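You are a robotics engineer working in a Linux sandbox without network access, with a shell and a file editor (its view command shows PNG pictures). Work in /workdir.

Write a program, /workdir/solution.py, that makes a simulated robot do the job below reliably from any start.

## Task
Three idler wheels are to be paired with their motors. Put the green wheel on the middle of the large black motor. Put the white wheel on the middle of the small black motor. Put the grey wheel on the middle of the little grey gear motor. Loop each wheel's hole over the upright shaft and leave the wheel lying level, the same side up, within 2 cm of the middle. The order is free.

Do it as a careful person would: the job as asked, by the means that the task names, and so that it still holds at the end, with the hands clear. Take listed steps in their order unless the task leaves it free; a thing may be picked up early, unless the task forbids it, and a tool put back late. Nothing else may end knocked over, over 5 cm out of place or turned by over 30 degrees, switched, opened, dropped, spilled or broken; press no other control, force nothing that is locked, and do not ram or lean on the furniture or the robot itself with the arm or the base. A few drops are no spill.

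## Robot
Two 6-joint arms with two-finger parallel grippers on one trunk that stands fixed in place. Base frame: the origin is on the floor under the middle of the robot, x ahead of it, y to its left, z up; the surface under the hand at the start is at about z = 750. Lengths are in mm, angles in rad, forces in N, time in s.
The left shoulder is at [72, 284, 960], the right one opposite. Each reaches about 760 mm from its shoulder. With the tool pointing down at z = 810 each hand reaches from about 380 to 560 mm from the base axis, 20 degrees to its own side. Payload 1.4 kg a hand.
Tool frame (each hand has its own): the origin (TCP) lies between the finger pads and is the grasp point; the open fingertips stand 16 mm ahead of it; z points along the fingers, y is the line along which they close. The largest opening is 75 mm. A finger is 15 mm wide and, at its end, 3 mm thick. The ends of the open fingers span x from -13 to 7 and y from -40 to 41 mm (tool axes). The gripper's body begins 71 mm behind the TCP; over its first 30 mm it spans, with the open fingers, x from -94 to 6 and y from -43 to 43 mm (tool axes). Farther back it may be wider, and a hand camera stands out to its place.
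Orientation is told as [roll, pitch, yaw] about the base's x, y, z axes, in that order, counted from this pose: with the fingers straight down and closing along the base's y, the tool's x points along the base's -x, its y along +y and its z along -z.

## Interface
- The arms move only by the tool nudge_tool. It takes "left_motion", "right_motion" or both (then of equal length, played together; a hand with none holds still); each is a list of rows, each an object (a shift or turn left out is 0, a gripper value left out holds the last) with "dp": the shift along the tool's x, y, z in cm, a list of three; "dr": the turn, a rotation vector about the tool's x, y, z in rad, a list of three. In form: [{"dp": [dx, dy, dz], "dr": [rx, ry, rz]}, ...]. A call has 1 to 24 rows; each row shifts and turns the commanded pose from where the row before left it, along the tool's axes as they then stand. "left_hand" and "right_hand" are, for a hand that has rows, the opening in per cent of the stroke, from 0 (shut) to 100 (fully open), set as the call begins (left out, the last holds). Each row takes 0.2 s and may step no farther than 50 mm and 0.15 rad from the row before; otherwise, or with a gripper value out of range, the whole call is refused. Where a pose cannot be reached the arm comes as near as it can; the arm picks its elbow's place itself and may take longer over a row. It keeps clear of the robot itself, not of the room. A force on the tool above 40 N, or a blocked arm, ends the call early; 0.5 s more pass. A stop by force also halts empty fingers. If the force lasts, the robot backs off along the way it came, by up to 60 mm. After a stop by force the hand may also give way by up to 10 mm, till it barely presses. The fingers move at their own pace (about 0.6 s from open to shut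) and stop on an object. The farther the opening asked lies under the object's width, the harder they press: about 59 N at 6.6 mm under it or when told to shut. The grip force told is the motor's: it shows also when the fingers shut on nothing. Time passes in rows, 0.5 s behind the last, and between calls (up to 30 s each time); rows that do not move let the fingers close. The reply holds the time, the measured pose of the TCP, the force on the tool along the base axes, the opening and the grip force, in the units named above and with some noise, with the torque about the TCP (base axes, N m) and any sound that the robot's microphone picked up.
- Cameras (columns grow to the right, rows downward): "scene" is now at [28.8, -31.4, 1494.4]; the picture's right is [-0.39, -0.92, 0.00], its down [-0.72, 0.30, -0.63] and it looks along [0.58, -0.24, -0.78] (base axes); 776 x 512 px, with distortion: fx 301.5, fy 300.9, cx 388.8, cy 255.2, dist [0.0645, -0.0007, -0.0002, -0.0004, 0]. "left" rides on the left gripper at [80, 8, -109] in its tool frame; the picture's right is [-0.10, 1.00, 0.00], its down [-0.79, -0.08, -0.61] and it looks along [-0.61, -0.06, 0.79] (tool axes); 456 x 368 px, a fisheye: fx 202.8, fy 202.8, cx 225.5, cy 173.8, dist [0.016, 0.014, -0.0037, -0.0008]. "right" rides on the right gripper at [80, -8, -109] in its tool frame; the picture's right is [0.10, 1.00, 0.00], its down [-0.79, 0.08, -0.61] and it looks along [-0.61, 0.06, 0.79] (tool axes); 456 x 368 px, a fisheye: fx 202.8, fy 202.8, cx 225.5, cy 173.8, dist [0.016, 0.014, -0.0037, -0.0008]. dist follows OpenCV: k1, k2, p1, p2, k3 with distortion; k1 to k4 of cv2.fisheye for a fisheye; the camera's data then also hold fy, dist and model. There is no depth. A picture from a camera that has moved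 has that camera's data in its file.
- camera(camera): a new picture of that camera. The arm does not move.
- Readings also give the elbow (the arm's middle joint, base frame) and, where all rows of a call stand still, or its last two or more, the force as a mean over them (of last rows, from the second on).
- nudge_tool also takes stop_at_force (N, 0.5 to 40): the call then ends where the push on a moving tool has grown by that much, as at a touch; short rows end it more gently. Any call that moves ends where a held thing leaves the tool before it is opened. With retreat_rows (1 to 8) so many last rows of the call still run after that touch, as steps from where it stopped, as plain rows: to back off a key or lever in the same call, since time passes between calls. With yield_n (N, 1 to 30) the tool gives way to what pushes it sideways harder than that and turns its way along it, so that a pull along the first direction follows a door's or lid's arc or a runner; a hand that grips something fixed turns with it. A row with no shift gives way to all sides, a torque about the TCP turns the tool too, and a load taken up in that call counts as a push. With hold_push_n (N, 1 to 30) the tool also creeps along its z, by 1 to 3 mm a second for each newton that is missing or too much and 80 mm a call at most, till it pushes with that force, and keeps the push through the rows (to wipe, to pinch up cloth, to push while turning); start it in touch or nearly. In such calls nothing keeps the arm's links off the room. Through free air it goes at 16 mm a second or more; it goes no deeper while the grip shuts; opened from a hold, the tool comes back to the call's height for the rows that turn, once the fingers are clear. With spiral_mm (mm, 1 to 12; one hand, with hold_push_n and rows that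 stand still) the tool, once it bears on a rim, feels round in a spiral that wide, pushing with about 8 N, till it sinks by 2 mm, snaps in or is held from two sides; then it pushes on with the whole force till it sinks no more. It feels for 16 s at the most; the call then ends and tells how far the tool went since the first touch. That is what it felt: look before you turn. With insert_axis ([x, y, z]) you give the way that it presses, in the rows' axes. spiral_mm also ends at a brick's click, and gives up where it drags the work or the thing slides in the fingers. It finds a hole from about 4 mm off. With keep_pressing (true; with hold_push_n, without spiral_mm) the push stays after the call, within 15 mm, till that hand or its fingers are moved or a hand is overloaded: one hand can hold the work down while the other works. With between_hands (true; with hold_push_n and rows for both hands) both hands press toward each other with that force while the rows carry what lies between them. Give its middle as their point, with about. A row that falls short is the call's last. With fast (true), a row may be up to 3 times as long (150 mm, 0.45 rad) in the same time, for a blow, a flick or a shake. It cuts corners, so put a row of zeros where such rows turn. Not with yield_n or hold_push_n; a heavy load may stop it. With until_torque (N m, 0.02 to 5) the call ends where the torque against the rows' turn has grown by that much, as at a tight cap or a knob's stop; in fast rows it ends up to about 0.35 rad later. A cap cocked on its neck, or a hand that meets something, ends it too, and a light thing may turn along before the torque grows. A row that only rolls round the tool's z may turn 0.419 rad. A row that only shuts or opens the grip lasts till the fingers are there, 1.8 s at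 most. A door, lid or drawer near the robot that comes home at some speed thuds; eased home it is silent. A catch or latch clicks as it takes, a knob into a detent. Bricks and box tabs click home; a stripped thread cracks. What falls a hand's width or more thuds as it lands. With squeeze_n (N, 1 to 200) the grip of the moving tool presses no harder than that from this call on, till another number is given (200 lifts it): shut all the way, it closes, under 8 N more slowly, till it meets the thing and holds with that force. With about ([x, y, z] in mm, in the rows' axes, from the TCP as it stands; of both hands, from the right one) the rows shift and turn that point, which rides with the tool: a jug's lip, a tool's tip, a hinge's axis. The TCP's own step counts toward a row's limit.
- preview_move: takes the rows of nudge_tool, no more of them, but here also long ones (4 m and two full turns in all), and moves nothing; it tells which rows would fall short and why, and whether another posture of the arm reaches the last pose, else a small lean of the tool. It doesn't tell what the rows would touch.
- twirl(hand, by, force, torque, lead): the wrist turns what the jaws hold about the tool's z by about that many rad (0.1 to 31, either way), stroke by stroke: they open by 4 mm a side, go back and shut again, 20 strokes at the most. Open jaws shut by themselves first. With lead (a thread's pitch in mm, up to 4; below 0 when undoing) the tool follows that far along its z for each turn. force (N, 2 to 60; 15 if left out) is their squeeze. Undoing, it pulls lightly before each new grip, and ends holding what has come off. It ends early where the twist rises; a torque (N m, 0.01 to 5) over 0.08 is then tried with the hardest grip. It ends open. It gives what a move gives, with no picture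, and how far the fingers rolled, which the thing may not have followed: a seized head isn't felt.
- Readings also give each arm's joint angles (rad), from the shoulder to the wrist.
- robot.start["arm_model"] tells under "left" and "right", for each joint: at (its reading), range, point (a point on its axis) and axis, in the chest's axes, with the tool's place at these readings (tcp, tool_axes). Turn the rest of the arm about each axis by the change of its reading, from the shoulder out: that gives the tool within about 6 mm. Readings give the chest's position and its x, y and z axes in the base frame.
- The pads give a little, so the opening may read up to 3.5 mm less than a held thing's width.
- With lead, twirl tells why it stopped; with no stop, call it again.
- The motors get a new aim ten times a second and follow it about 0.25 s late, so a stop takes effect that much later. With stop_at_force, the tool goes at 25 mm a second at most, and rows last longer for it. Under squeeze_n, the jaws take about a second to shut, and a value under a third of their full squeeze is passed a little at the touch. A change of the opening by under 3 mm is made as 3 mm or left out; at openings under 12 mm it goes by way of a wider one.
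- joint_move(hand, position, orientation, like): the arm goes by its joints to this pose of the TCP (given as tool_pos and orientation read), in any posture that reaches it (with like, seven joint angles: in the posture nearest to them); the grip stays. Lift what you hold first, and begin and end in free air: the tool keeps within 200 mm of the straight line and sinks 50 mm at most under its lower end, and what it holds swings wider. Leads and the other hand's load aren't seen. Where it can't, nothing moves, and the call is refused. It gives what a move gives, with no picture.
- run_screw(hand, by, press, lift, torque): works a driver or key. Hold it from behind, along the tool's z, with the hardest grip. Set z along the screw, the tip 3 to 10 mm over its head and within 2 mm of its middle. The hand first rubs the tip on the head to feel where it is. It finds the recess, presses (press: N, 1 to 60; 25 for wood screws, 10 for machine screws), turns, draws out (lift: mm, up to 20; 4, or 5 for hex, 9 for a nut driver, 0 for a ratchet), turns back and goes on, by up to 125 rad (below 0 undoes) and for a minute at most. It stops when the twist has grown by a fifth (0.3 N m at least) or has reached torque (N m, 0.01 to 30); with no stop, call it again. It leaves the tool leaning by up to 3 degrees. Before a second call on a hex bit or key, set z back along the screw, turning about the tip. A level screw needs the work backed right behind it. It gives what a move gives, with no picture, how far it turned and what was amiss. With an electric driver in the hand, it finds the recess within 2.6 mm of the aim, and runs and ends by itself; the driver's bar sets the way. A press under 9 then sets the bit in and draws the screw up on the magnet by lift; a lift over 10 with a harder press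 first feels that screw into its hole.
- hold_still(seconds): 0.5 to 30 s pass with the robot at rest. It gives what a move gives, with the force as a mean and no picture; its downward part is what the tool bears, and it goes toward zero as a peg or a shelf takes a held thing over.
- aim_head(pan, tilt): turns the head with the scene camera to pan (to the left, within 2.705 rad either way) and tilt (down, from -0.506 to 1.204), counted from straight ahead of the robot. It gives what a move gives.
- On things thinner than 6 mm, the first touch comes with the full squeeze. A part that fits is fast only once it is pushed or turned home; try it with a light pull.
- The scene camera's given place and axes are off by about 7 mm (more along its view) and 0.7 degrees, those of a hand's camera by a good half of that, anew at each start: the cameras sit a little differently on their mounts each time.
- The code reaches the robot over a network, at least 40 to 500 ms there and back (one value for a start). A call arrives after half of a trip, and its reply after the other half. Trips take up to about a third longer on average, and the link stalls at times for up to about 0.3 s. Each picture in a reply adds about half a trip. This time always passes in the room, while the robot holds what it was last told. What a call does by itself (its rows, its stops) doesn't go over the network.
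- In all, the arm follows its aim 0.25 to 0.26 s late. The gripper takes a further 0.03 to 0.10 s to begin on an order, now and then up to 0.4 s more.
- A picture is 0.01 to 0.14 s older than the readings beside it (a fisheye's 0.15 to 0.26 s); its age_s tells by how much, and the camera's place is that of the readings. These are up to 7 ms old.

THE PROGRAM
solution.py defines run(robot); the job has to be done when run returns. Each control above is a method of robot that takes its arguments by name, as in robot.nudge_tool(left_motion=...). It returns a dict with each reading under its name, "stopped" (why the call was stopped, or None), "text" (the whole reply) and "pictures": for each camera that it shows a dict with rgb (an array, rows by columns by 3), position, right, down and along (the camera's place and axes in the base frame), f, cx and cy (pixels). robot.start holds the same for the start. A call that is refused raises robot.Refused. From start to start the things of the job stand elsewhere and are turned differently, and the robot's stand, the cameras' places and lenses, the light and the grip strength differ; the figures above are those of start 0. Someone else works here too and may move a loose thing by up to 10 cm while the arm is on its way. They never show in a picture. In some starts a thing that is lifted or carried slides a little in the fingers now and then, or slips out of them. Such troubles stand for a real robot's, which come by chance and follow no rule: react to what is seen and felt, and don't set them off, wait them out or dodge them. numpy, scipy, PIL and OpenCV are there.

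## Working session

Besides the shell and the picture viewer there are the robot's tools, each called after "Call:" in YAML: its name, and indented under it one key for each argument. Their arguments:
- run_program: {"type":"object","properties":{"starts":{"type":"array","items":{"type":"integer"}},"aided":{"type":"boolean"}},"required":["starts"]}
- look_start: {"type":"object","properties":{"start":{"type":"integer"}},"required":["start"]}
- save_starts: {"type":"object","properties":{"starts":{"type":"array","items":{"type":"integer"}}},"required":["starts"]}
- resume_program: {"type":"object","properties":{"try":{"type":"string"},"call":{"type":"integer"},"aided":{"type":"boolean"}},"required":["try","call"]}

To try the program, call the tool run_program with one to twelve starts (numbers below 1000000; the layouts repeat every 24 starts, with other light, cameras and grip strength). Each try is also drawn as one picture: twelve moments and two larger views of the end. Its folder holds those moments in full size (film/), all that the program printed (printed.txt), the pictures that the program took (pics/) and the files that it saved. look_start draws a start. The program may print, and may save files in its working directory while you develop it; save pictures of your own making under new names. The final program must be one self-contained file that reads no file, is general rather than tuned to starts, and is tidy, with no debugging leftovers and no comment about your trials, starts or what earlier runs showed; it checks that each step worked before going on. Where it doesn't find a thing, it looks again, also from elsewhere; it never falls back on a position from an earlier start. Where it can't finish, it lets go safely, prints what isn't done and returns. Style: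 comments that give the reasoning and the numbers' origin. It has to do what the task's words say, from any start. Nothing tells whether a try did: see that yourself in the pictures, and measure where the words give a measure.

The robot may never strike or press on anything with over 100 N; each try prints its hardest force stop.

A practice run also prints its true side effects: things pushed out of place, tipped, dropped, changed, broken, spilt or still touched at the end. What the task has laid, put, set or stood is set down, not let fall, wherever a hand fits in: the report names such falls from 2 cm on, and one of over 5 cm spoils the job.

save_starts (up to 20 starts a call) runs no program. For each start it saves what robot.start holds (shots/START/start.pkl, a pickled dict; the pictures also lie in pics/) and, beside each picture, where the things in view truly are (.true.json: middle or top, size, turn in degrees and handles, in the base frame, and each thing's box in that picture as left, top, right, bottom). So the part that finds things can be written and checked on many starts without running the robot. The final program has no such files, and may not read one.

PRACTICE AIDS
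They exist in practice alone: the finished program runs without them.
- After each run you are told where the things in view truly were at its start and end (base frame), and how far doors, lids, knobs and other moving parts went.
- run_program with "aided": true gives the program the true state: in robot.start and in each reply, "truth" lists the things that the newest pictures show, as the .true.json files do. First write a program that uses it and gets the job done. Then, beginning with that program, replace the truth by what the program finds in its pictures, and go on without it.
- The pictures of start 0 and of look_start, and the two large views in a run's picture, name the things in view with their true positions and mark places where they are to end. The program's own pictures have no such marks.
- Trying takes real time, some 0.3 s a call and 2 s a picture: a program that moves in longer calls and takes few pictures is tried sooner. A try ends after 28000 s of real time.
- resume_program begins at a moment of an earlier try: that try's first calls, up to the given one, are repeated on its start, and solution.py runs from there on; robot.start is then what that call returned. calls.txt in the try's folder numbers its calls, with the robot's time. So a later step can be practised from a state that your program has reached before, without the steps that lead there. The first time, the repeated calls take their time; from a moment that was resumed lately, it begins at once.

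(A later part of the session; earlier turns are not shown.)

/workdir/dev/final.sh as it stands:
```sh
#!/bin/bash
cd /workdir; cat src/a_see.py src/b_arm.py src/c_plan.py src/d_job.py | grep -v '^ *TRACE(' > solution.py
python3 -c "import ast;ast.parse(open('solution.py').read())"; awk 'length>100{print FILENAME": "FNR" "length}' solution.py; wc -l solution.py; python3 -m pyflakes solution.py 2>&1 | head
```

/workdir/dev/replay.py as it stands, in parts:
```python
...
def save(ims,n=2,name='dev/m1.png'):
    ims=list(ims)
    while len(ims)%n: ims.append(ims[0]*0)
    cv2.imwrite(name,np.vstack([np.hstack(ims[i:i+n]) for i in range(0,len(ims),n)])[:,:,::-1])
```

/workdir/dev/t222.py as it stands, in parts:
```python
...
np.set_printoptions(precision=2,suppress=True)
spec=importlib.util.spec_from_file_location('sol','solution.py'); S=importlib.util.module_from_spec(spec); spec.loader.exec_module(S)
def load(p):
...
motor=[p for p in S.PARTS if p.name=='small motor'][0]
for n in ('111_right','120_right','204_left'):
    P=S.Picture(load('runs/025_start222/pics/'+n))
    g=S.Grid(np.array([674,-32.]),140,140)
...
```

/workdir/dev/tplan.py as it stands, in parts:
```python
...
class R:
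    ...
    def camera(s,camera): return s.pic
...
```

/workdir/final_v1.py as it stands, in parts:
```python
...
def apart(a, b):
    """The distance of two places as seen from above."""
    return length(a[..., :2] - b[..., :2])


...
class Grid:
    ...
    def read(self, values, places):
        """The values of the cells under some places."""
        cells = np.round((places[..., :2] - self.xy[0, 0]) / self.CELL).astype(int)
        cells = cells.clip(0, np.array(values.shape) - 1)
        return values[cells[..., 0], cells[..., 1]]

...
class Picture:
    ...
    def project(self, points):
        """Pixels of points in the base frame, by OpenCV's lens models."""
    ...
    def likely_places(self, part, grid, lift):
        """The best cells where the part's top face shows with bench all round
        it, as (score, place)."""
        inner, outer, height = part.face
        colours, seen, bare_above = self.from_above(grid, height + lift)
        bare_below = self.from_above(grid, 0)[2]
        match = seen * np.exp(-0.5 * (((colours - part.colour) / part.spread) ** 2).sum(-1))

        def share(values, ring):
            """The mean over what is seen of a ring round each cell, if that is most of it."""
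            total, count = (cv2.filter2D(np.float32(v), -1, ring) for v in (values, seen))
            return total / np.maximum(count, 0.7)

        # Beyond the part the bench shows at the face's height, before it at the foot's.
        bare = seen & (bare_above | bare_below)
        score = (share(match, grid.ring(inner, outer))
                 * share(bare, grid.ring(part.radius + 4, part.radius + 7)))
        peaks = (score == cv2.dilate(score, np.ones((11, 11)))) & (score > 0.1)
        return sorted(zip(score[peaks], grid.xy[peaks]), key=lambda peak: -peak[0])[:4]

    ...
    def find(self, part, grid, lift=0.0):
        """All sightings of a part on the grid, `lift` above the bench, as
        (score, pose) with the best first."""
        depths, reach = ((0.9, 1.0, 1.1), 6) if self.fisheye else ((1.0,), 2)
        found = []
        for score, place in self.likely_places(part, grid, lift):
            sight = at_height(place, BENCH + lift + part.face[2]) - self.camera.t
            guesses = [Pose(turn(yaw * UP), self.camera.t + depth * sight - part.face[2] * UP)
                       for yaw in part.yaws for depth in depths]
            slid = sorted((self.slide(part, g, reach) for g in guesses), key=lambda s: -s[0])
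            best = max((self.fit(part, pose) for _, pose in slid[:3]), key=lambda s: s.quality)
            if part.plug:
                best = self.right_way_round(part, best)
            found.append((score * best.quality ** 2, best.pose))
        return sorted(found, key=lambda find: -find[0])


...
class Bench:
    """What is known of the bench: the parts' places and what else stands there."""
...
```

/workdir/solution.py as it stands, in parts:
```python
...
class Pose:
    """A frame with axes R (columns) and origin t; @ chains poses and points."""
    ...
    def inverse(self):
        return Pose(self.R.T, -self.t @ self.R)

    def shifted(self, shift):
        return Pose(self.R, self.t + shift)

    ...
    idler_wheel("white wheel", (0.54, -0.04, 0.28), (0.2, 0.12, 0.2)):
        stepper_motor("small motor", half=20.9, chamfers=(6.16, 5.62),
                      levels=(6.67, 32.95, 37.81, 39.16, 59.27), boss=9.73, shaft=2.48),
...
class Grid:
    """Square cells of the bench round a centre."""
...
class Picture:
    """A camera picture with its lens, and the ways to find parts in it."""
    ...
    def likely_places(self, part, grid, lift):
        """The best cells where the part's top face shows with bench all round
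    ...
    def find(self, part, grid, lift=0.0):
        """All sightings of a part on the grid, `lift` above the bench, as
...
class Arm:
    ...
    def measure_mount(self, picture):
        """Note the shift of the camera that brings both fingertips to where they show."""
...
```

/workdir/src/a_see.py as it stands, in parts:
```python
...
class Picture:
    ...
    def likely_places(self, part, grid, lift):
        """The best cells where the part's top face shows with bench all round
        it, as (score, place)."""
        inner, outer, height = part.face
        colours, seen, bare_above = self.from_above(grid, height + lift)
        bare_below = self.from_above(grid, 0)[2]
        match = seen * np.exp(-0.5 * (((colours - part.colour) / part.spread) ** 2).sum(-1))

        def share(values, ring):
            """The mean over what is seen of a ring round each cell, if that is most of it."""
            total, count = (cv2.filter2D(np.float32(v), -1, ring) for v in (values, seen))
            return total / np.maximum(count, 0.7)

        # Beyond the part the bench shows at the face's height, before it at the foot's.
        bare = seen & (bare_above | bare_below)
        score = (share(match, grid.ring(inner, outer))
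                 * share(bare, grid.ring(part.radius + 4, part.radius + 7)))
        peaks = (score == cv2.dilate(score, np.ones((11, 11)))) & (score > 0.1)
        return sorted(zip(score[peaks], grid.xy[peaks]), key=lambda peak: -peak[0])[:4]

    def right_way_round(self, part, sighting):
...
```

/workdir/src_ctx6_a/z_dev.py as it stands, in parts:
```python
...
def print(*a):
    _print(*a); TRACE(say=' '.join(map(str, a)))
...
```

```bash
cd /workdir && cat > dev/t222b.py <<'E'
import sys, json, glob, os, numpy as np
from PIL import Image
import importlib.util
np.set_printoptions(precision=2,suppress=True)
spec=importlib.util.spec_from_file_location('sol','solution.py'); S=importlib.util.module_from_spec(spec); spec.loader.exec_module(S)
def load(p):
    j=json.load(open(p+'.json')); j['rgb']=np.array(Image.open(p+'.png').convert('RGB')); return j
motor=[p for p in S.PARTS if p.name=='small motor'][0]
mountR=np.array([[0.10,1,0],[-0.79,0.08,-0.61],[-0.61,0.06,0.79]]).T
# exact mount from the start picture is not saved; take the nominal one
mount=S.Pose(S.Rotation.from_matrix(mountR).as_matrix(),[80,-8,-109])
class A(S.Arm):
    def __init__(s): s.mount_errors=[]
    gap=74.9
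    tool=None
a=A()
for n in '015 018 020 023 025 073 090 093 095 098 100'.split():
    P=S.Picture(load(f'runs/025_start222/pics/{n}_right'))
    a.tool=P.camera@mount.inverse(); a.measure_mount(P)
err=np.median(a.mount_errors,0); print(len(a.mount_errors),err)
for m,c in (('111_right',[677.29,-25.86]),('120_right',[676.61,-26.36])):
    Q=S.Picture(load('runs/025_start222/pics/'+m))
    Q.camera=Q.camera.shifted((Q.camera@mount.inverse()).R@err)
    g=S.Grid(np.array(c),140,140)
    print(m,[(round(float(s),2),p) for s,p in Q.likely_places(motor,g,0)])
    print(m,[(round(float(s),2),p.t) for s,p in Q.find(motor,g)])
E
python3 dev/t222b.py; ls -d runs/* | wc -l; ls runs/023_start200/pics | head -3
```

```text
11 [ 6.85 -0.55  5.5 ]
111_right [(0.72, array([ 769.29, -105.86])), (0.72, array([ 767.29, -153.86])), (0.64, array([ 733.29, -105.86])), (0.64, array([ 737.29, -165.86]))]
111_right [(0.15, array([ 824.66, -115.1 ,  741.01])), (0.06, array([ 731.45, -148.41,  752.17])), (0.04, array([ 762.52, -108.31,  736.38])), (0.04, array([ 771.48, -173.03,  733.33]))]
120_right [(0.76, array([ 760.61, -160.36])), (0.7, array([ 760.61, -106.36])), (0.67, array([ 730.61, -166.36])), (0.64, array([ 728.61, -104.36]))]
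120_right [(0.07, array([ 707.94, -108.68,  756.06])), (0.07, array([ 708.78, -151.  ,  755.77])), (0.04, array([ 706.07, -151.41,  756.31])), (0.03, array([ 725.37, -111.63,  746.28]))]
97
000_left.json
000_left.png
000_right.json
```

```bash
cd /workdir && cat dev/tfind.py; echo ------; cat dev/tscore.py; echo ------; cat dev/tfind3.py; ls runs | tr '\n' ' '; ls shots | tr '\n' ' '
```

```text
import os; os.environ['OMP_NUM_THREADS']='1'; os.environ['OPENBLAS_NUM_THREADS']='1'
import sys,pickle,json,glob,time
sys.path.insert(0,'src'); from a_see import *
np.set_printoptions(precision=2,suppress=True,linewidth=200)
NAME={'green idler wheel':'green wheel','white idler wheel':'white wheel','grey idler wheel':'grey wheel','large stepper motor':'large motor','small stepper motor marked x':'small motor','small gear motor':'gear motor'}
P={p.name:p for p in PARTS}
def truepose(t):
    n=NAME[t['name']]; y=np.radians(t['yaw']); c=np.array(t['centre'],float); c[2]=t['foot_top_z'][0]
    if n=='gear motor': y+=np.pi/2; c[:2]+=(2.2-3.96)*np.array([np.cos(y),np.sin(y)])
    elif 'motor' in n: c[:2]-=4.5*np.array([np.cos(y),np.sin(y)])
    return Pose(turn(y*UP),c)
if __name__=='__main__':
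  sets=[]
  for run in sorted(glob.glob('runs/00[67]*')):
    for n,k,r in pickle.load(open(run+'/log.pkl','rb')):
        if n=='camera' and k['camera']=='scene': sets.append((run[5:],r['pictures']['scene'],r['truth']))
  for s in range(24):
    sets.append((str(s),pickle.load(open(f'shots/{s}/start.pkl','rb'))['pictures']['scene'],json.load(open(f'shots/{s}/pics/000_scene.true.json'))['things']))
  g=Grid((500,0),340,700)
  for tag,p,tr in sets:
    t0=time.time(); pic=Picture(p); T={NAME[t['name']]:t for t in tr if t['name'] in NAME}; out=''
    for part in PARTS:
        f=pic.find(part,g); t=T.get(part.name); tp=truepose(t).t if t else np.zeros(3)
        good=[(s,x) for s,x in f if length(x.pose.t-tp)<25]; bad=[s for s,x in f if length(x.pose.t-tp)>=25]
        out+=' | '+(f'{good[0][0]:.2f} q{good[0][1].quality:.2f} e{length(good[0][1].pose.t[:2]-tp[:2]):2.0f}' if good else '--    box     ' if t and 'box' in t else '              ')+f' {max(bad+[0]):.2f}'
    print(f'{tag:12}',out,f'{time.time()-t0:.1f}')
------
import sys; sys.path.insert(0,'dev')
from tplan import *
def one(run):
    log=pickle.load(open(run+'/log.pkl','rb'))
    S=[r for n,k,r in log if n=='camera' and k['camera']=='scene']
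    if not S or 'truth' not in S[0]: return run,[]
    r=S[0]; pic=Picture(r['pictures']['scene']); b=Bench(); out=[]
    T={NAME.get(t['name']):np.array(t['centre'][:2]) for t in r['truth'] if 'centre' in t}
    for p in PARTS:
        f=pic.find(p,b.reach)
        if p.name not in T: continue
        tr=[s for s,x in f if length(x.pose.t[:2]-T[p.name])<35]
        fa=[s for s,x in f if all(length(x.pose.t[:2]-T[q.name])>35 for q in PARTS if q.name in T)]
        out.append((p.name,max(tr,default=0),max(fa,default=0)))
    return run,out
if __name__=='__main__':
    from multiprocessing import Pool
    D={}
    for run,out in Pool(2).imap(one,sys.argv[1:]):
        for n,t,f in out: D.setdefault(n,[]).append((t,f,run[5:]))
    for n,v in D.items(): print(n,len(v),'true low',[(round(float(t),2),r[-3:]) for t,f,r in sorted(v)[:6]],'false high',np.round(sorted([x[1] for x in v])[-4:],2))
------
import sys; sys.path.insert(0,'dev')
from tfind import *
g=Grid((500,0),340,700)
for run in sys.argv[1:]:
    log=pickle.load(open(run+'/log.pkl','rb')); G={p.name:[] for p in PARTS}; B={p.name:(0,None) for p in PARTS}
    for i,(n,k,r) in list(enumerate(log)):
        if n=='camera' and k['camera']=='scene' and (log[i-1][0]=='hold_still' and not G['green wheel'] or log[i-1][0]=='camera'):
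            pic=Picture(r['pictures']['scene']); T={NAME[t['name']]:t for t in r['truth'] if t['name'] in NAME}
            for part in PARTS:
                f=pic.find(part,g); t=T.get(part.name); tp=truepose(t).t if t else np.zeros(3)
                if not G[part.name]: G[part.name].append(max([s for s,x in f if length(x.pose.t-tp)<30]+[0]))
                for s,x in f:
                    if length(x.pose.t[:2]-tp[:2])>=45 and s>B[part.name][0]: B[part.name]=(s,x.pose.t[:2].round(),i)
    print(run[5:],' '.join(f'{G[n][0]:.2f}/{B[n][0]:.2f}' for n in G),[(n,B[n][1:]) for n in B if B[n][0]>.2])
003_start2 004_start2 005_start2 006_start24 006_start27 007_start14 007_start19 007_start20 007_start7 008_start10 008_start19 009_start10 009_start8 010_start8 011_start20 012_start0 012_start14 012_start3 012_start7 013_start3 014_start25 014_start26 014_start28 014_start29 014_start30 014_start31 014_start32 014_start33 014_start38 014_start51 015_start34 015_start35 015_start36 015_start37 015_start39 015_start40 015_start41 015_start42 015_start43 015_start45 015_start46 015_start47 016_start107 016_start108 016_start114 016_start115 016_start121 016_start96 016_start99 017_start107 017_start108 017_start114 018_start115 018_start96 018_start99 019_start144 019_start145 019_start146 019_start147 019_start148 019_start149 020_start150 020_start151 020_start152 021_start151 021_start153 021_start154 022_start155 022_start156 022_start157 022_start158 023_start200 023_start201 023_start202 023_start203 023_start204 023_start205 023_start206 023_start207 023_start208 023_start209 023_start210 023_start211 024_start203 024_start204 025_start212 025_start213 025_start214 025_start215 025_start216 025_start217 025_start218 025_start219 025_start220 025_start221 025_start222 025_start223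 0 1 10 11 12 13 14 15 16 17 18 19 2 20 21 22 23 3 4 5 6 7 8 9 
```

```bash
cd /workdir && cat > dev/trank.py <<'E'
import os; os.environ['OMP_NUM_THREADS']='1'; os.environ['OPENBLAS_NUM_THREADS']='1'
import sys, json, glob, pickle, time, types, numpy as np
from PIL import Image
src=open('final_v1.py').read().replace("key=lambda peak: -peak[0])[:4]","key=lambda peak: -peak[0])[:12]")
src=src.replace("found.append((score * best.quality ** 2, best.pose))","found.append((score * best.quality ** 2, best.pose, len(found), score))")
S=types.ModuleType('S'); exec(src,S.__dict__)
import cv2; cv2.setNumThreads(1)
def load(p):
    j=json.load(open(p[:-4]+'.json')); j['rgb']=np.array(Image.open(p).convert('RGB')); return j
def one(run):
    rng=np.random.default_rng(1)
    pics=sorted(glob.glob(run+'/pics/*.png')); pics=[p for p in pics if not os.path.basename(p).startswith('000')]
    num=lambda p:int(os.path.basename(p)[:3])
    out=[]; head=[]; places=None; first=True
    for i,p in enumerate(pics):
        if 'scene' in p:
            if i==0 or num(p)-num(pics[i-1])>5:
                P=S.Picture(load(p)); 
                if first:
                    places={}
                    for part in S.PARTS:
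                        t=time.time(); f=P.find(part,S.Bench().reach)
                        head.append((run,part.name,[(x[0],x[1].t,x[2],x[3]) for x in f],time.time()-t))
                        if f and f[0][0]>.2: places[part]=f[0][1].t
                    first=False
            continue
        if i+1<len(pics) and 'scene' in pics[i+1] and num(pics[i+1])-num(p)<=2 and places:
            d=load(p); P=S.Picture(d)
            px={q:P.project(t) for q,t in places.items() if S.apart(t,P.camera.t)<330}
            px={q:np.hypot(v[0]-225,(v[1]-85)*.7) for q,v in px.items()}
            if not px: continue
            part=min(px,key=px.get)
            if px[part]>45: continue
            for k in range(2):
                P=S.Picture(d); P.camera=P.camera.shifted(rng.normal(0,5,3))
                t=time.time(); f=P.find(part,S.Grid(places[part],140,140))
                out.append((p,part.name,places[part],[(x[0],x[1].t,x[2],x[3]) for x in f],time.time()-t))
    return head,out
if __name__=='__main__':
    from multiprocessing import Pool
    R=Pool(2).map(one,sys.argv[1:],1)
    pickle.dump(R,open('dev/rank.pkl','wb'))
E
time timeout 570 python3 dev/trank.py runs/023* runs/025*
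```

```text
real	3m28.727s
user	6m44.484s
sys	0m1.591s
```

```bash
cd /workdir && cat > dev/trank2.py <<'E'
import pickle, numpy as np, collections
np.set_printoptions(precision=2,suppress=True,linewidth=200)
R=pickle.load(open('dev/rank.pkl','rb'))
C=collections.defaultdict(list); F=collections.defaultdict(list); T=collections.defaultdict(list)
for head,out in R:
    for run,name,f,t in head:
        C['head',name].append(f[0][2]); T['head',name].append(t)
        F['head',name].append((max([x[0] for x in f[1:] if x[2]<4 and np.hypot(*(x[1]-f[0][1])[:2])>35]+[0]),max([x[0] for x in f[1:] if x[2]>=4 and np.hypot(*(x[1]-f[0][1])[:2])>35]+[0])))
    for p,name,pl,f,t in out:
        good=[x for x in f if np.hypot(*(x[1]-pl)[:2])<45]
        bad=[x for x in f if np.hypot(*(x[1]-pl)[:2])>=45]
        C['hand',name].append(good[0][2] if good else -1); T['hand',name].append(t)
        F['hand',name].append((max([x[0] for x in bad if x[2]<4]+[0]),max([x[0] for x in bad if x[2]>=4]+[0])))
        if not good or good[0][2]>=2 or good[0][0]<.25: print(p,name,[(round(float(x[0]),2),x[2],round(float(x[3]),2)) for x in good],[(round(float(x[0]),2),x[2]) for x in bad[:2]])
for k in sorted(C): print(k,sorted(collections.Counter(C[k]).items()),'false max (first4,later)',np.max(F[k],0),'t',round(np.mean(T[k]),2))
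E
python3 dev/trank2.py
```

```text
runs/023_start200/pics/098_left.png small motor [(0.18, 1, 0.42), (0.15, 0, 0.44), (0.12, 6, 0.33), (0.02, 7, 0.28), (0.01, 10, 0.23)] [(0.11, 5), (0.08, 4)]
runs/023_start204/pics/138_right.png gear motor [] [(0.47, 0), (0.15, 1)]
runs/023_start204/pics/209_right.png small motor [(0.21, 1, 0.56), (0.06, 10, 0.32), (0.04, 4, 0.45)] [(0.11, 0), (0.09, 3)]
runs/023_start207/pics/207_left.png small motor [] [(0.33, 1), (0.07, 4)]
runs/023_start207/pics/207_left.png small motor [(0.04, 0, 0.5)] [(0.2, 1), (0.09, 6)]
runs/025_start220/pics/101_right.png green wheel [] [(0.89, 0), (0.0, 1)]
runs/025_start220/pics/101_right.png green wheel [(0.01, 2, 0.2)] [(0.89, 0), (0.01, 1)]
runs/025_start221/pics/100_left.png large motor [(0.19, 0, 0.42), (0.03, 1, 0.3)] [(0.01, 2), (0.01, 3)]
runs/025_start221/pics/100_left.png large motor [(0.2, 0, 0.43)] [(0.01, 2), (0.01, 1)]
('hand', 'gear motor') [(-1, 1), (0, 41), (1, 6)] false max (first4,later) [0.47 0.1 ] t 3.07
('hand', 'green wheel') [(-1, 1), (0, 50), (2, 1)] false max (first4,later) [0.89 0.  ] t 0.08
('hand', 'grey wheel') [(0, 48)] false max (first4,later) [0.21 0.12] t 0.17
('hand', 'large motor') [(0, 50)] false max (first4,later) [0.07 0.04] t 1.18
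('hand', 'small motor') [(-1, 1), (0, 42), (1, 5)] false max (first4,later) [0.33 0.11] t 1.51
('hand', 'white wheel') [(0, 52)] false max (first4,later) [0.15 0.  ] t 0.09
('head', 'gear motor') [(0, 21), (1, 1), (4, 1), (6, 1)] false max (first4,later) [0.22 0.24] t 1.51
('head', 'green wheel') [(0, 24)] false max (first4,later) [0.02 0.  ] t 0.18
('head', 'grey wheel') [(0, 24)] false max (first4,later) [0.2  0.09] t 0.27
('head', 'large motor') [(0, 24)] false max (first4,later) [0.16 0.17] t 0.96
('head', 'small motor') [(0, 24)] false max (first4,later) [0.18 0.19] t 0.9
('head', 'white wheel') [(0, 24)] false max (first4,later) [0.11 0.07] t 0.25
```

```bash
cd /workdir && python3 - <<'E'
import pickle, numpy as np
np.set_printoptions(precision=0,suppress=True,linewidth=200)
R=pickle.load(open('dev/rank.pkl','rb'))
for head,out in R:
    for run,name,f,t in head:
        if f[0][2]>=1 or f[0][0]<.33 or f[1:2] and f[1][0]>.16: print(run,name,[(round(float(x[0]),2),x[1][:2],x[2],round(float(x[3]),2)) for x in f[:3]])
for head,out in R:
    for p,name,pl,f,t in out:
        if any(k in p for k in ('207/pics/207','200/pics/098','204/pics/209','221/pics/100','204/pics/138')): print(p,name,pl,[(round(float(x[0]),2),x[1],x[2],round(float(x[3]),2)) for x in f[:3]])
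from PIL import Image, ImageDraw
L=['023_start207/pics/207_left','023_start200/pics/098_left','023_start204/pics/209_right','025_start221/pics/100_left']
im=Image.new('RGB',(456*4,368))
for i,p in enumerate(L):
    im.paste(Image.open('runs/'+p+'.png'),(456*i,0)); ImageDraw.Draw(im).text((456*i+3,3),p,fill='yellow')
im.save('dev/v_low.png')
E
```

```text
runs/023_start200 small motor [(0.37, array([714.,  35.]), 0, 0.68), (0.21, array([711.,  35.]), 6, 0.43), (0.12, array([ 424., -150.]), 4, 0.44)]
runs/023_start200 gear motor [(0.53, array([651., 182.]), 1, 0.75), (0.22, array([738.,  30.]), 5, 0.5), (0.16, array([831.,  80.]), 3, 0.61)]
runs/023_start201 small motor [(0.54, array([ 652., -135.]), 0, 0.8), (0.2, array([ 647., -134.]), 2, 0.4), (0.11, array([ 311., -280.]), 5, 0.37)]
runs/023_start201 gear motor [(0.48, array([619., 139.]), 0, 0.75), (0.18, array([ 660., -138.]), 4, 0.46), (0.13, array([802., -10.]), 2, 0.6)]
runs/023_start203 small motor [(0.5, array([663.,  -8.]), 0, 0.78), (0.16, array([ 383., -145.]), 1, 0.53), (0.13, array([ 366., -126.]), 6, 0.43)]
runs/023_start203 gear motor [(0.47, array([584., 170.]), 0, 0.74), (0.19, array([ 841., -264.]), 1, 0.71), (0.14, array([ 855., -161.]), 3, 0.58)]
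runs/023_start205 grey wheel [(0.91, array([455., 255.]), 0, 0.95), (0.17, array([ 306., -705.]), 1, 0.49), (0.07, array([745.,  37.]), 2, 0.42)]
runs/023_start205 gear motor [(0.32, array([669., 234.]), 6, 0.51), (0.24, array([ 290., -702.]), 8, 0.49), (0.18, array([ 303., -694.]), 9, 0.46)]
runs/023_start206 gear motor [(0.66, array([482.,  41.]), 0, 0.85), (0.17, array([576.,  26.]), 6, 0.47), (0.13, array([ 834., -221.]), 4, 0.54)]
runs/023_start207 small motor [(0.53, array([667.,  29.]), 0, 0.8), (0.17, array([ 414., -254.]), 1, 0.59), (0.1, array([538., 268.]), 5, 0.44)]
runs/023_start207 gear motor [(0.58, array([614., 155.]), 4, 0.71), (0.18, array([674.,  30.]), 10, 0.45), (0.15, array([ 851., -258.]), 1, 0.76)]
runs/023_start209 gear motor [(0.79, array([624.,  38.]), 0, 0.83), (0.17, array([ 843., -271.]), 2, 0.6), (0.14, array([ 571., -193.]), 11, 0.4)]
runs/023_start211 gear motor [(0.41, array([632., 271.]), 0, 0.63), (0.16, array([554., 268.]), 10, 0.42), (0.16, array([ 316., -702.]), 8, 0.49)]
runs/025_start212 gear motor [(0.38, array([514., -62.]), 0, 0.81), (0.17, array([ 564., -156.]), 9, 0.44), (0.15, array([ 840., -262.]), 2, 0.62)]
runs/025_start213 small motor [(0.59, array([ 573., -112.]), 0, 0.82), (0.19, array([ 342., -200.]), 4, 0.41), (0.17, array([ 357., -203.]), 3, 0.44)]
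runs/025_start213 gear motor [(0.45, array([594.,  88.]), 0, 0.74), (0.24, array([ 580., -112.]), 5, 0.45), (0.13, array([777.,  54.]), 1, 0.6)]
runs/025_start214 small motor [(0.46, array([617.,  87.]), 0, 0.72), (0.18, array([ 345., -162.]), 1, 0.48), (0.13, array([ 322., -169.]), 2, 0.46)]
runs/025_start214 gear motor [(0.54, array([572., 207.]), 0, 0.67), (0.21, array([627.,  81.]), 7, 0.45), (0.15, array([ 845., -700.]), 8, 0.45)]
runs/025_start215 gear motor [(0.41, array([546.,  72.]), 0, 0.78), (0.21, array([ 298., -692.]), 10, 0.41), (0.17, array([ 300., -697.]), 11, 0.41)]
runs/025_start217 large motor [(0.5, array([307.,  44.]), 0, 0.82), (0.16, array([ 351., -700.]), 1, 0.69), (0.05, array([541., -52.]), 2, 0.46)]
runs/025_start218 gear motor [(0.47, array([527., 108.]), 0, 0.8), (0.21, array([ 293., -703.]), 9, 0.55), (0.14, array([ 843., -171.]), 2, 0.68)]
runs/025_start219 grey wheel [(0.72, array([247., 372.]), 0, 0.89), (0.2, array([ 796., -202.]), 3, 0.36), (0.09, array([ 838., -222.]), 4, 0.36)]
runs/025_start219 large motor [(0.41, array([571., 137.]), 0, 0.84), (0.17, array([ 820., -199.]), 8, 0.41), (0.15, array([ 795., -207.]), 10, 0.4)]
runs/025_start219 gear motor [(0.65, array([491., 540.]), 0, 0.83), (0.18, array([ 782., -208.]), 5, 0.51), (0.1, array([700., 628.]), 9, 0.46)]
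runs/025_start222 gear motor [(0.41, array([ 557., -107.]), 0, 0.78), (0.18, array([687., -24.]), 9, 0.39), (0.12, array([395., 109.]), 3, 0.51)]
runs/025_start223 gear motor [(0.46, array([530., -27.]), 0, 0.84), (0.22, array([ 831., -221.]), 3, 0.68), (0.19, array([ 584., -119.]), 8, 0.49)]
runs/023_start200/pics/098_left.png small motor [714.  35. 752.] [(0.38, array([711.,  18., 767.]), 0, 0.49), (0.16, array([742.,  14., 750.]), 1, 0.46), (0.13, array([735.,  16., 760.]), 4, 0.35)]
runs/023_start200/pics/098_left.png small motor [714.  35. 752.] [(0.18, array([737.,  24., 766.]), 1, 0.42), (0.15, array([745.,  22., 755.]), 0, 0.44), (0.12, array([751.,  13., 752.]), 6, 0.33)]
runs/023_start204/pics/138_right.png gear motor [612. -29. 752.] [(0.47, array([568., -43., 745.]), 0, 0.69), (0.15, array([ 733., -164.,  730.]), 1, 0.53), (0.06, array([ 732., -160.,  757.]), 2, 0.36)]
runs/023_start204/pics/138_right.png gear motor [612. -29. 752.] [(0.46, array([579., -32., 747.]), 0, 0.69), (0.18, array([ 710., -148.,  741.]), 1, 0.55), (0.08, array([ 674., -143.,  762.]), 6, 0.21)]
runs/023_start204/pics/209_right.png small motor [ 763. -129.  753.] [(0.51, array([ 727., -138.,  743.]), 1, 0.62), (0.11, array([ 843., -178.,  743.]), 0, 0.68), (0.08, array([ 841., -122.,  747.]), 3, 0.54)]
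runs/023_start204/pics/209_right.png small motor [ 763. -129.  753.] [(0.21, array([ 729., -136.,  738.]), 1, 0.56), (0.11, array([ 843., -176.,  740.]), 0, 0.66), (0.09, array([ 844., -120.,  743.]), 3, 0.53)]
runs/023_start207/pics/207_left.png small motor [667.  29. 750.] [(0.33, array([709.,   8., 772.]), 1, 0.49), (0.07, array([771.,  -8., 740.]), 4, 0.31), (0.04, array([663., 131., 763.]), 2, 0.39)]
runs/023_start207/pics/207_left.png small motor [667.  29. 750.] [(0.2, array([731.,   9., 771.]), 1, 0.47), (0.09, array([812., -53., 725.]), 6, 0.26), (0.07, array([799., -46., 738.]), 5, 0.26)]
runs/025_start221/pics/100_left.png large motor [315.  40. 752.] [(0.19, array([320.,  41., 756.]), 0, 0.42), (0.03, array([311.,  49., 746.]), 1, 0.3), (0.01, array([257., -42., 764.]), 2, 0.17)]
runs/025_start221/pics/100_left.png large motor [315.  40. 752.] [(0.2, array([323.,  49., 761.]), 0, 0.43), (0.01, array([ 268., -133.,  742.]), 2, 0.13), (0.01, array([260., -35., 769.]), 1, 0.17)]
```

View /workdir/dev/v_low.png

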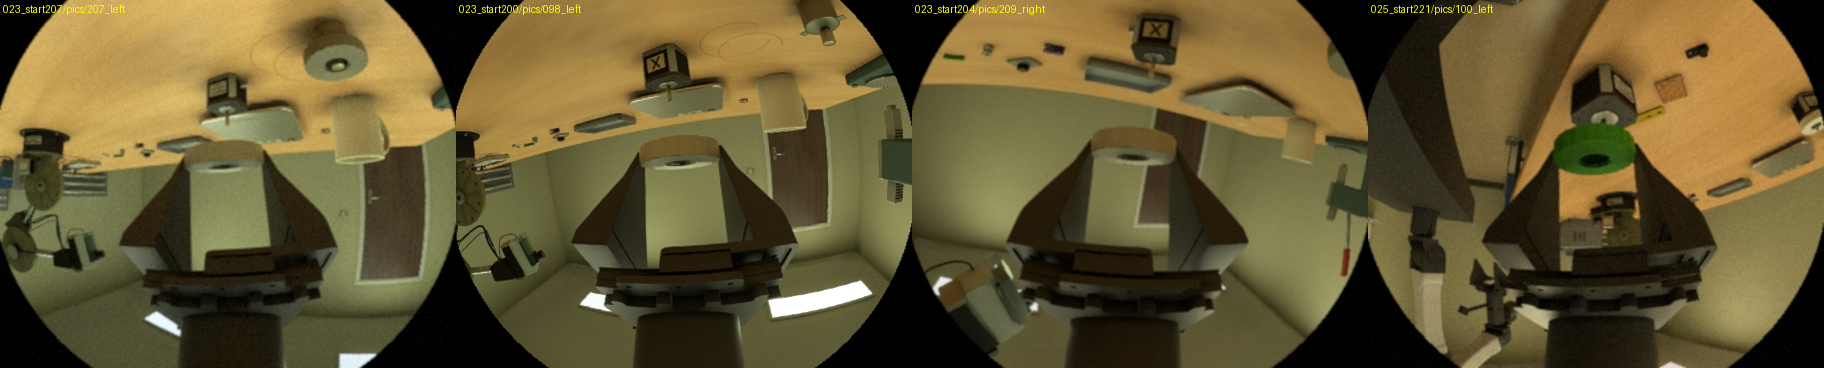

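```bash
cd /workdir && python3 - <<'E'
p='src/a_see.py'; s=open(p).read()
old="""        return sorted(zip(score[peaks], grid.xy[peaks]), key=lambda peak: -peak[0])[:4]
"""
new="""        # Any wide grey thing gives a handful of peaks, which only the outline can rule out.
        return sorted(zip(score[peaks], grid.xy[peaks]), key=lambda peak: -peak[0])[:8]
"""
assert s.count(old)==1; open(p,'w').write(s.replace(old,new))
E
bash dev/final.sh; diff final_v1.py solution.py; python3 dev/t222b.py; cp solution.py final_v2.py; grep -n "TRACE\|pickle\|open(" solution.py
```

```text
1346 solution.py
python3.13: No module named pyflakes
461c461,462
<         return sorted(zip(score[peaks], grid.xy[peaks]), key=lambda peak: -peak[0])[:4]
---
>         # Any wide grey thing gives a handful of peaks, which only the outline can rule out.
>         return sorted(zip(score[peaks], grid.xy[peaks]), key=lambda peak: -peak[0])[:8]
11 [ 6.85 -0.55  5.5 ]
111_right [(0.72, array([ 769.29, -105.86])), (0.72, array([ 767.29, -153.86])), (0.64, array([ 733.29, -105.86])), (0.64, array([ 737.29, -165.86])), (0.61, array([647.29, -37.86])), (0.29, array([677.29, 114.14])), (0.29, array([761.29, -23.86])), (0.29, array([727.29, -21.86]))]
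111_right [(0.36, array([676.97, -32.87, 736.1 ])), (0.15, array([ 824.66, -115.1 ,  741.01])), (0.06, array([ 731.45, -148.41,  752.17])), (0.04, array([ 762.52, -108.31,  736.38])), (0.04, array([ 771.48, -173.03,  733.33])), (0.03, array([792.65, -18.87, 744.  ])), (0.02, array([766.84, -23.35, 750.19])), (0.02, array([671.86, 117.73, 747.66]))]
120_right [(0.76, array([ 760.61, -160.36])), (0.7, array([ 760.61, -106.36])), (0.67, array([ 730.61, -166.36])), (0.64, array([ 728.61, -104.36])), (0.64, array([ 726.61, -124.36])), (0.58, array([646.61, -38.36])), (0.34, array([ 550.61, -114.36])), (0.31, array([670.61, 113.64]))]
120_right [(0.35, array([677.49, -32.63, 735.95])), (0.07, array([ 707.94, -108.68,  756.06])), (0.07, array([ 708.78, -151.  ,  755.77])), (0.05, array([ 739.23, -119.61,  741.65])), (0.04, array([ 706.07, -151.41,  756.31])), (0.04, array([ 547.67, -115.25,  747.46])), (0.03, array([ 725.37, -111.63,  746.28])), (0.01, array([687.93, 122.49, 740.01]))]
554:    def is_open(self):
```

Call:
run_program:
  starts: [224,225,226,227,228,229,230,231,232,233,234,235]

```text
start 224: the program ran to its end; ended at 228 s after 178 calls; force stops 0; side effects: none; picture: runs/026_start224/film.png
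truly, at the start (base frame, mm): green idler wheel middle [628.0, -147.0, 756.0], turned -99.0 degrees; large stepper motor middle [406.0, -163.0, 775.0], turned -172.0 degrees; white idler wheel middle [560.0, 163.0, 756.0], turned 68.0 degrees; small stepper motor marked x middle [713.0, 26.0, 770.0], turned -74.0 degrees; grey idler wheel middle [565.0, 412.0, 756.0], turned 122.0 degrees; small gear motor middle [647.0, 179.0, 763.0], turned -37.0 degrees; black cable clip middle [434.0, 66.0, 755.0], turned 63.0 degrees; boom forearm middle [617.0, -508.0, 1056.0], turned to 0.0 degrees (shut 0.0, open 25.0); boom upper link middle [612.0, -539.0, 987.0], turned to -0.0 degrees (shut 0.0, open 20.0); boom signal wire middle [635.0, -433.0, 980.0]; brown prototype board middle [450.0, 8.0, 752.0], turned 59.0 degrees; large stepper motor shaft middle [410.0, -163.0, 809.0], turned to 0.0 degrees (shut 0.0, open 360.0); boom servo wire middle [647.0, -438.0, 966.0]; bottle cap middle [410.0, -800.0, 966.0], turned 90.0 degrees; yellow motor strap middle [448.0, -68.0, 752.0], turned 63.0 degrees; boom video cable middle [681.0, -444.0, 980.0]
truly, at the end (base frame, mm): green idler wheel middle [410.0, -164.0, 807.0], turned -93.0 degrees; large stepper motor middle [406.0, -163.0, 775.0], turned -172.0 degrees; white idler wheel middle [715.0, 28.0, 796.0], turned 4.0 degrees; small stepper motor marked x middle [713.0, 26.0, 770.0], turned -74.0 degrees; grey idler wheel middle [649.0, 179.0, 779.0], turned -162.0 degrees; small gear motor middle [648.0, 178.0, 763.0], turned -37.0 degrees; tight bore of the green idler wheel middle [410.0, -164.0, 809.0], slid to 0.0 (shut 0.0, open 5.0); large stepper motor shaft middle [410.0, -163.0, 809.0], turned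 to -0.0 degrees (shut 0.0, open 360.0); boom upper link middle [612.0, -539.0, 987.0], turned to -0.0 degrees (shut 0.0, open 20.0); water bottle middle [410.0, -800.0, 854.0], turned 90.0 degrees; boom forearm middle [617.0, -508.0, 1056.0], turned to 0.0 degrees (shut 0.0, open 25.0); boom signal wire middle [635.0, -433.0, 980.0]; boom servo wire middle [647.0, -438.0, 966.0]
truly, parts that move: boom forearm turns from 0 (shut) to 25 (open) degrees: 0 at the start, 0 to 0 on the way, 0 at the end; boom upper link turns from 0 (shut) to 20 (open) degrees: -0 at the start, -0 to -0 on the way, -0 at the end; large stepper motor shaft turns from 0 (shut) to 360 (open) degrees: 0 at the start, 0 to 0 on the way, -0 at the end; boom turntable turns from 0 (shut) to 20 (open) degrees: -0 at the start, -0 to -0 on the way, -0 at the end; lens focus ring turns from 0 (shut) to 120 (open) degrees: 0 at the start, 0 to 0 on the way, 0 at the end; camera head turns from 0 (shut) to 40 (open) degrees: 0 at the start, 0 to 0 on the way, 0 at the end; tight bore of the green idler wheel slides from 0 (shut) to 5 (open) mm: 0 at the start, 0 to 0 on the way, 0 at the end; tight bore of the white idler wheel slides from 0 (shut) to 5 (open) mm: 0 at the start, 0 to 0 on the way, 0 at the end
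The green wheel lies on the large motor.
The white wheel lies on the small motor.
The grey wheel lies on the gear motor.

start 225: the program ran to its end; ended at 274 s after 191 calls; force stops 0; side effects: none; picture: runs/026_start225/film.png
truly, at the start (base frame, mm): green idler wheel middle [501.0, -319.0, 756.0], turned 134.0 degrees; large stepper motor middle [318.0, -278.0, 775.0], turned 97.0 degrees; white idler wheel middle [435.0, -59.0, 756.0], turned -134.0 degrees; small stepper motor marked x middle [626.0, -130.0, 770.0], turned 172.0 degrees; grey idler wheel middle [519.0, 203.0, 756.0], turned -41.0 degrees; small gear motor middle [598.0, 137.0, 763.0], turned -73.0 degrees; large stepper motor shaft middle [319.0, -282.0, 809.0], turned to 0.0 degrees (shut 0.0, open 360.0); bottle cap middle [360.0, -750.0, 966.0], turned 90.0 degrees; water bottle middle [360.0, -750.0, 854.0], turned 90.0 degrees; boom upper link middle [562.0, -489.0, 987.0], turned to -0.0 degrees (shut 0.0, open 20.0); boom forearm middle [567.0, -458.0, 1056.0], turned to 0.0 degrees (shut 0.0, open 25.0); black cable clip middle [384.0, -129.0, 755.0], turned 63.0 degrees; yellow motor strap middle [398.0, -263.0, 752.0], turned 63.0 degrees; boom signal wire middle [585.0, -383.0, 980.0]; boom servo wire middle [597.0, -388.0, 966.0]; brown prototype board middle [400.0, -187.0, 752.0], turned 59.0 degrees
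truly, at the end (base frame, mm): green idler wheel middle [317.0, -282.0, 807.0], turned -162.0 degrees; large stepper motor middle [318.0, -278.0, 775.0], turned 97.0 degrees; white idler wheel middle [629.0, -133.0, 796.0], turned -151.0 degrees; small stepper motor marked x middle [626.0, -130.0, 770.0], turned 172.0 degrees; grey idler wheel middle [602.0, 137.0, 779.0], turned -47.0 degrees; small gear motor middle [599.0, 137.0, 763.0], turned -72.0 degrees; tight bore of the green idler wheel middle [317.0, -282.0, 809.0], slid to 0.0 (shut 0.0, open 5.0); large stepper motor shaft middle [319.0, -282.0, 809.0], turned to 0.0 degrees (shut 0.0, open 360.0); water bottle middle [360.0, -750.0, 854.0], turned 90.0 degrees; boom upper link middle [562.0, -489.0, 987.0], turned to -0.0 degrees (shut 0.0, open 20.0); yellow motor strap middle [398.0, -263.0, 752.0], turned 63.0 degrees; boom forearm middle [567.0, -458.0, 1056.0], turned to 0.0 degrees (shut 0.0, open 25.0); boom signal wire middle [585.0, -383.0, 980.0]; boom servo wire middle [597.0, -388.0, 966.0]; brown prototype board middle [400.0, -187.0, 752.0], turned 59.0 degrees; boom turntable middle [607.0, -399.0, 852.0], turned to -0.0 degrees (shut 0.0, open 20.0)
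truly, parts that move: large stepper motor shaft turns from 0 (shut) to 360 (open) degrees: 0 at the start, 0 to 0 on the way, 0 at the end; boom upper link turns from 0 (shut) to 20 (open) degrees: -0 at the start, -0 to -0 on the way, -0 at the end; boom forearm turns from 0 (shut) to 25 (open) degrees: 0 at the start, 0 to 0 on the way, 0 at the end; boom turntable turns from 0 (shut) to 20 (open) degrees: -0 at the start, -0 to -0 on the way, -0 at the end; tight bore of the green idler wheel slides from 0 (shut) to 5 (open) mm: 0 at the start, 0 to 0 on the way, 0 at the end; gear motor shaft turns from 0 (shut) to 360 (open) degrees: 0 at the start, 0 to 0 on the way, 0 at the end; tight bore of the white idler wheel slides from 0 (shut) to 5 (open) mm: 0 at the start, 0 to 0 on the way, 0 at the end; shaft of the small stepper motor marked x turns from 0 (shut) to 360 (open) degrees: 0 at the start, 0 to 0 on the way, -0 at the end
Setback: the white wheel is not where it just was.
The grey wheel lies on the gear motor.
The white wheel lies on the small motor.
The green wheel lies on the large motor.

start 226: the program ran to its end; ended at 269 s after 200 calls; force stops 0; side effects: none; picture: runs/026_start226/film.png
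truly, at the start (base frame, mm): green idler wheel middle [626.0, -183.0, 756.0], turned 142.0 degrees; large stepper motor middle [325.0, -214.0, 775.0], turned -119.0 degrees; white idler wheel middle [383.0, 134.0, 756.0], turned 134.0 degrees; small stepper motor marked x middle [629.0, 80.0, 770.0], turned -137.0 degrees; grey idler wheel middle [538.0, 216.0, 756.0], turned 91.0 degrees; small gear motor middle [703.0, 145.0, 763.0], turned -32.0 degrees; tight bore of the white idler wheel middle [383.0, 134.0, 758.0], slid to 0.0 (shut 0.0, open 5.0); boom upper link middle [562.0, -539.0, 987.0], turned to -0.0 degrees (shut 0.0, open 20.0); boom forearm middle [567.0, -508.0, 1056.0], turned to 0.0 degrees (shut 0.0, open 25.0); boom signal wire middle [585.0, -433.0, 980.0]; boom servo wire middle [597.0, -438.0, 966.0]; boom turntable middle [607.0, -449.0, 852.0], turned to -0.0 degrees (shut 0.0, open 20.0); bottle cap middle [360.0, -800.0, 966.0], turned 90.0 degrees; black cable clip middle [384.0, -8.0, 755.0], turned 63.0 degrees; boom video cable middle [631.0, -444.0, 980.0]; black base cable middle [598.0, -535.0, 781.0]
truly, at the end (base frame, mm): green idler wheel middle [326.0, -211.0, 807.0], turned 162.0 degrees; large stepper motor middle [325.0, -214.0, 775.0], turned -119.0 degrees; white idler wheel middle [633.0, 83.0, 796.0], turned 148.0 degrees; small stepper motor marked x middle [629.0, 80.0, 770.0], turned -137.0 degrees; grey idler wheel middle [708.0, 145.0, 779.0], turned 101.0 degrees; small gear motor middle [707.0, 144.0, 763.0], turned -32.0 degrees; tight bore of the green idler wheel middle [326.0, -211.0, 809.0], slid to 0.0 (shut 0.0, open 5.0); large stepper motor shaft middle [327.0, -210.0, 809.0], turned to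 0.0 degrees (shut 0.0, open 360.0); boom upper link middle [562.0, -539.0, 987.0], turned to -0.0 degrees (shut 0.0, open 20.0); boom forearm middle [567.0, -508.0, 1056.0], turned to 0.0 degrees (shut 0.0, open 25.0); boom signal wire middle [585.0, -433.0, 980.0]; boom servo wire middle [597.0, -438.0, 966.0]; water bottle middle [360.0, -800.0, 854.0], turned 90.0 degrees; boom turntable middle [607.0, -449.0, 852.0], turned to -0.0 degrees (shut 0.0, open 20.0); boom video cable middle [631.0, -444.0, 980.0]; yellow motor strap middle [398.0, -142.0, 752.0], turned 63.0 degrees
truly, parts that move: tight bore of the white idler wheel slides from 0 (shut) to 5 (open) mm: 0 at the start, 0 to 0 on the way, 0 at the end; boom upper link turns from 0 (shut) to 20 (open) degrees: -0 at the start, -0 to -0 on the way, -0 at the end; boom forearm turns from 0 (shut) to 25 (open) degrees: 0 at the start, 0 to 0 on the way, 0 at the end; boom turntable turns from 0 (shut) to 20 (open) degrees: -0 at the start, -0 to -0 on the way, -0 at the end; large stepper motor shaft turns from 0 (shut) to 360 (open) degrees: 0 at the start, 0 to 0 on the way, 0 at the end; tight bore of the grey idler wheel slides from 0 (shut) to 5 (open) mm: 0 at the start, 0 to 0 on the way, 0 at the end; lens focus ring turns from 0 (shut) to 120 (open) degrees: 0 at the start, 0 to 0 on the way, 0 at the end; camera head turns from 0 (shut) to 40 (open) degrees: 0 at the start, 0 to 0 on the way, 0 at the end
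Setback: the white wheel is not where it just was.
The green wheel lies on the large motor.
The white wheel lies on the small motor.
The grey wheel lies on the gear motor.

start 227: the program ran to its end; ended at 289 s after 192 calls; force stops 0; side effects: none; picture: runs/026_start227/film.png
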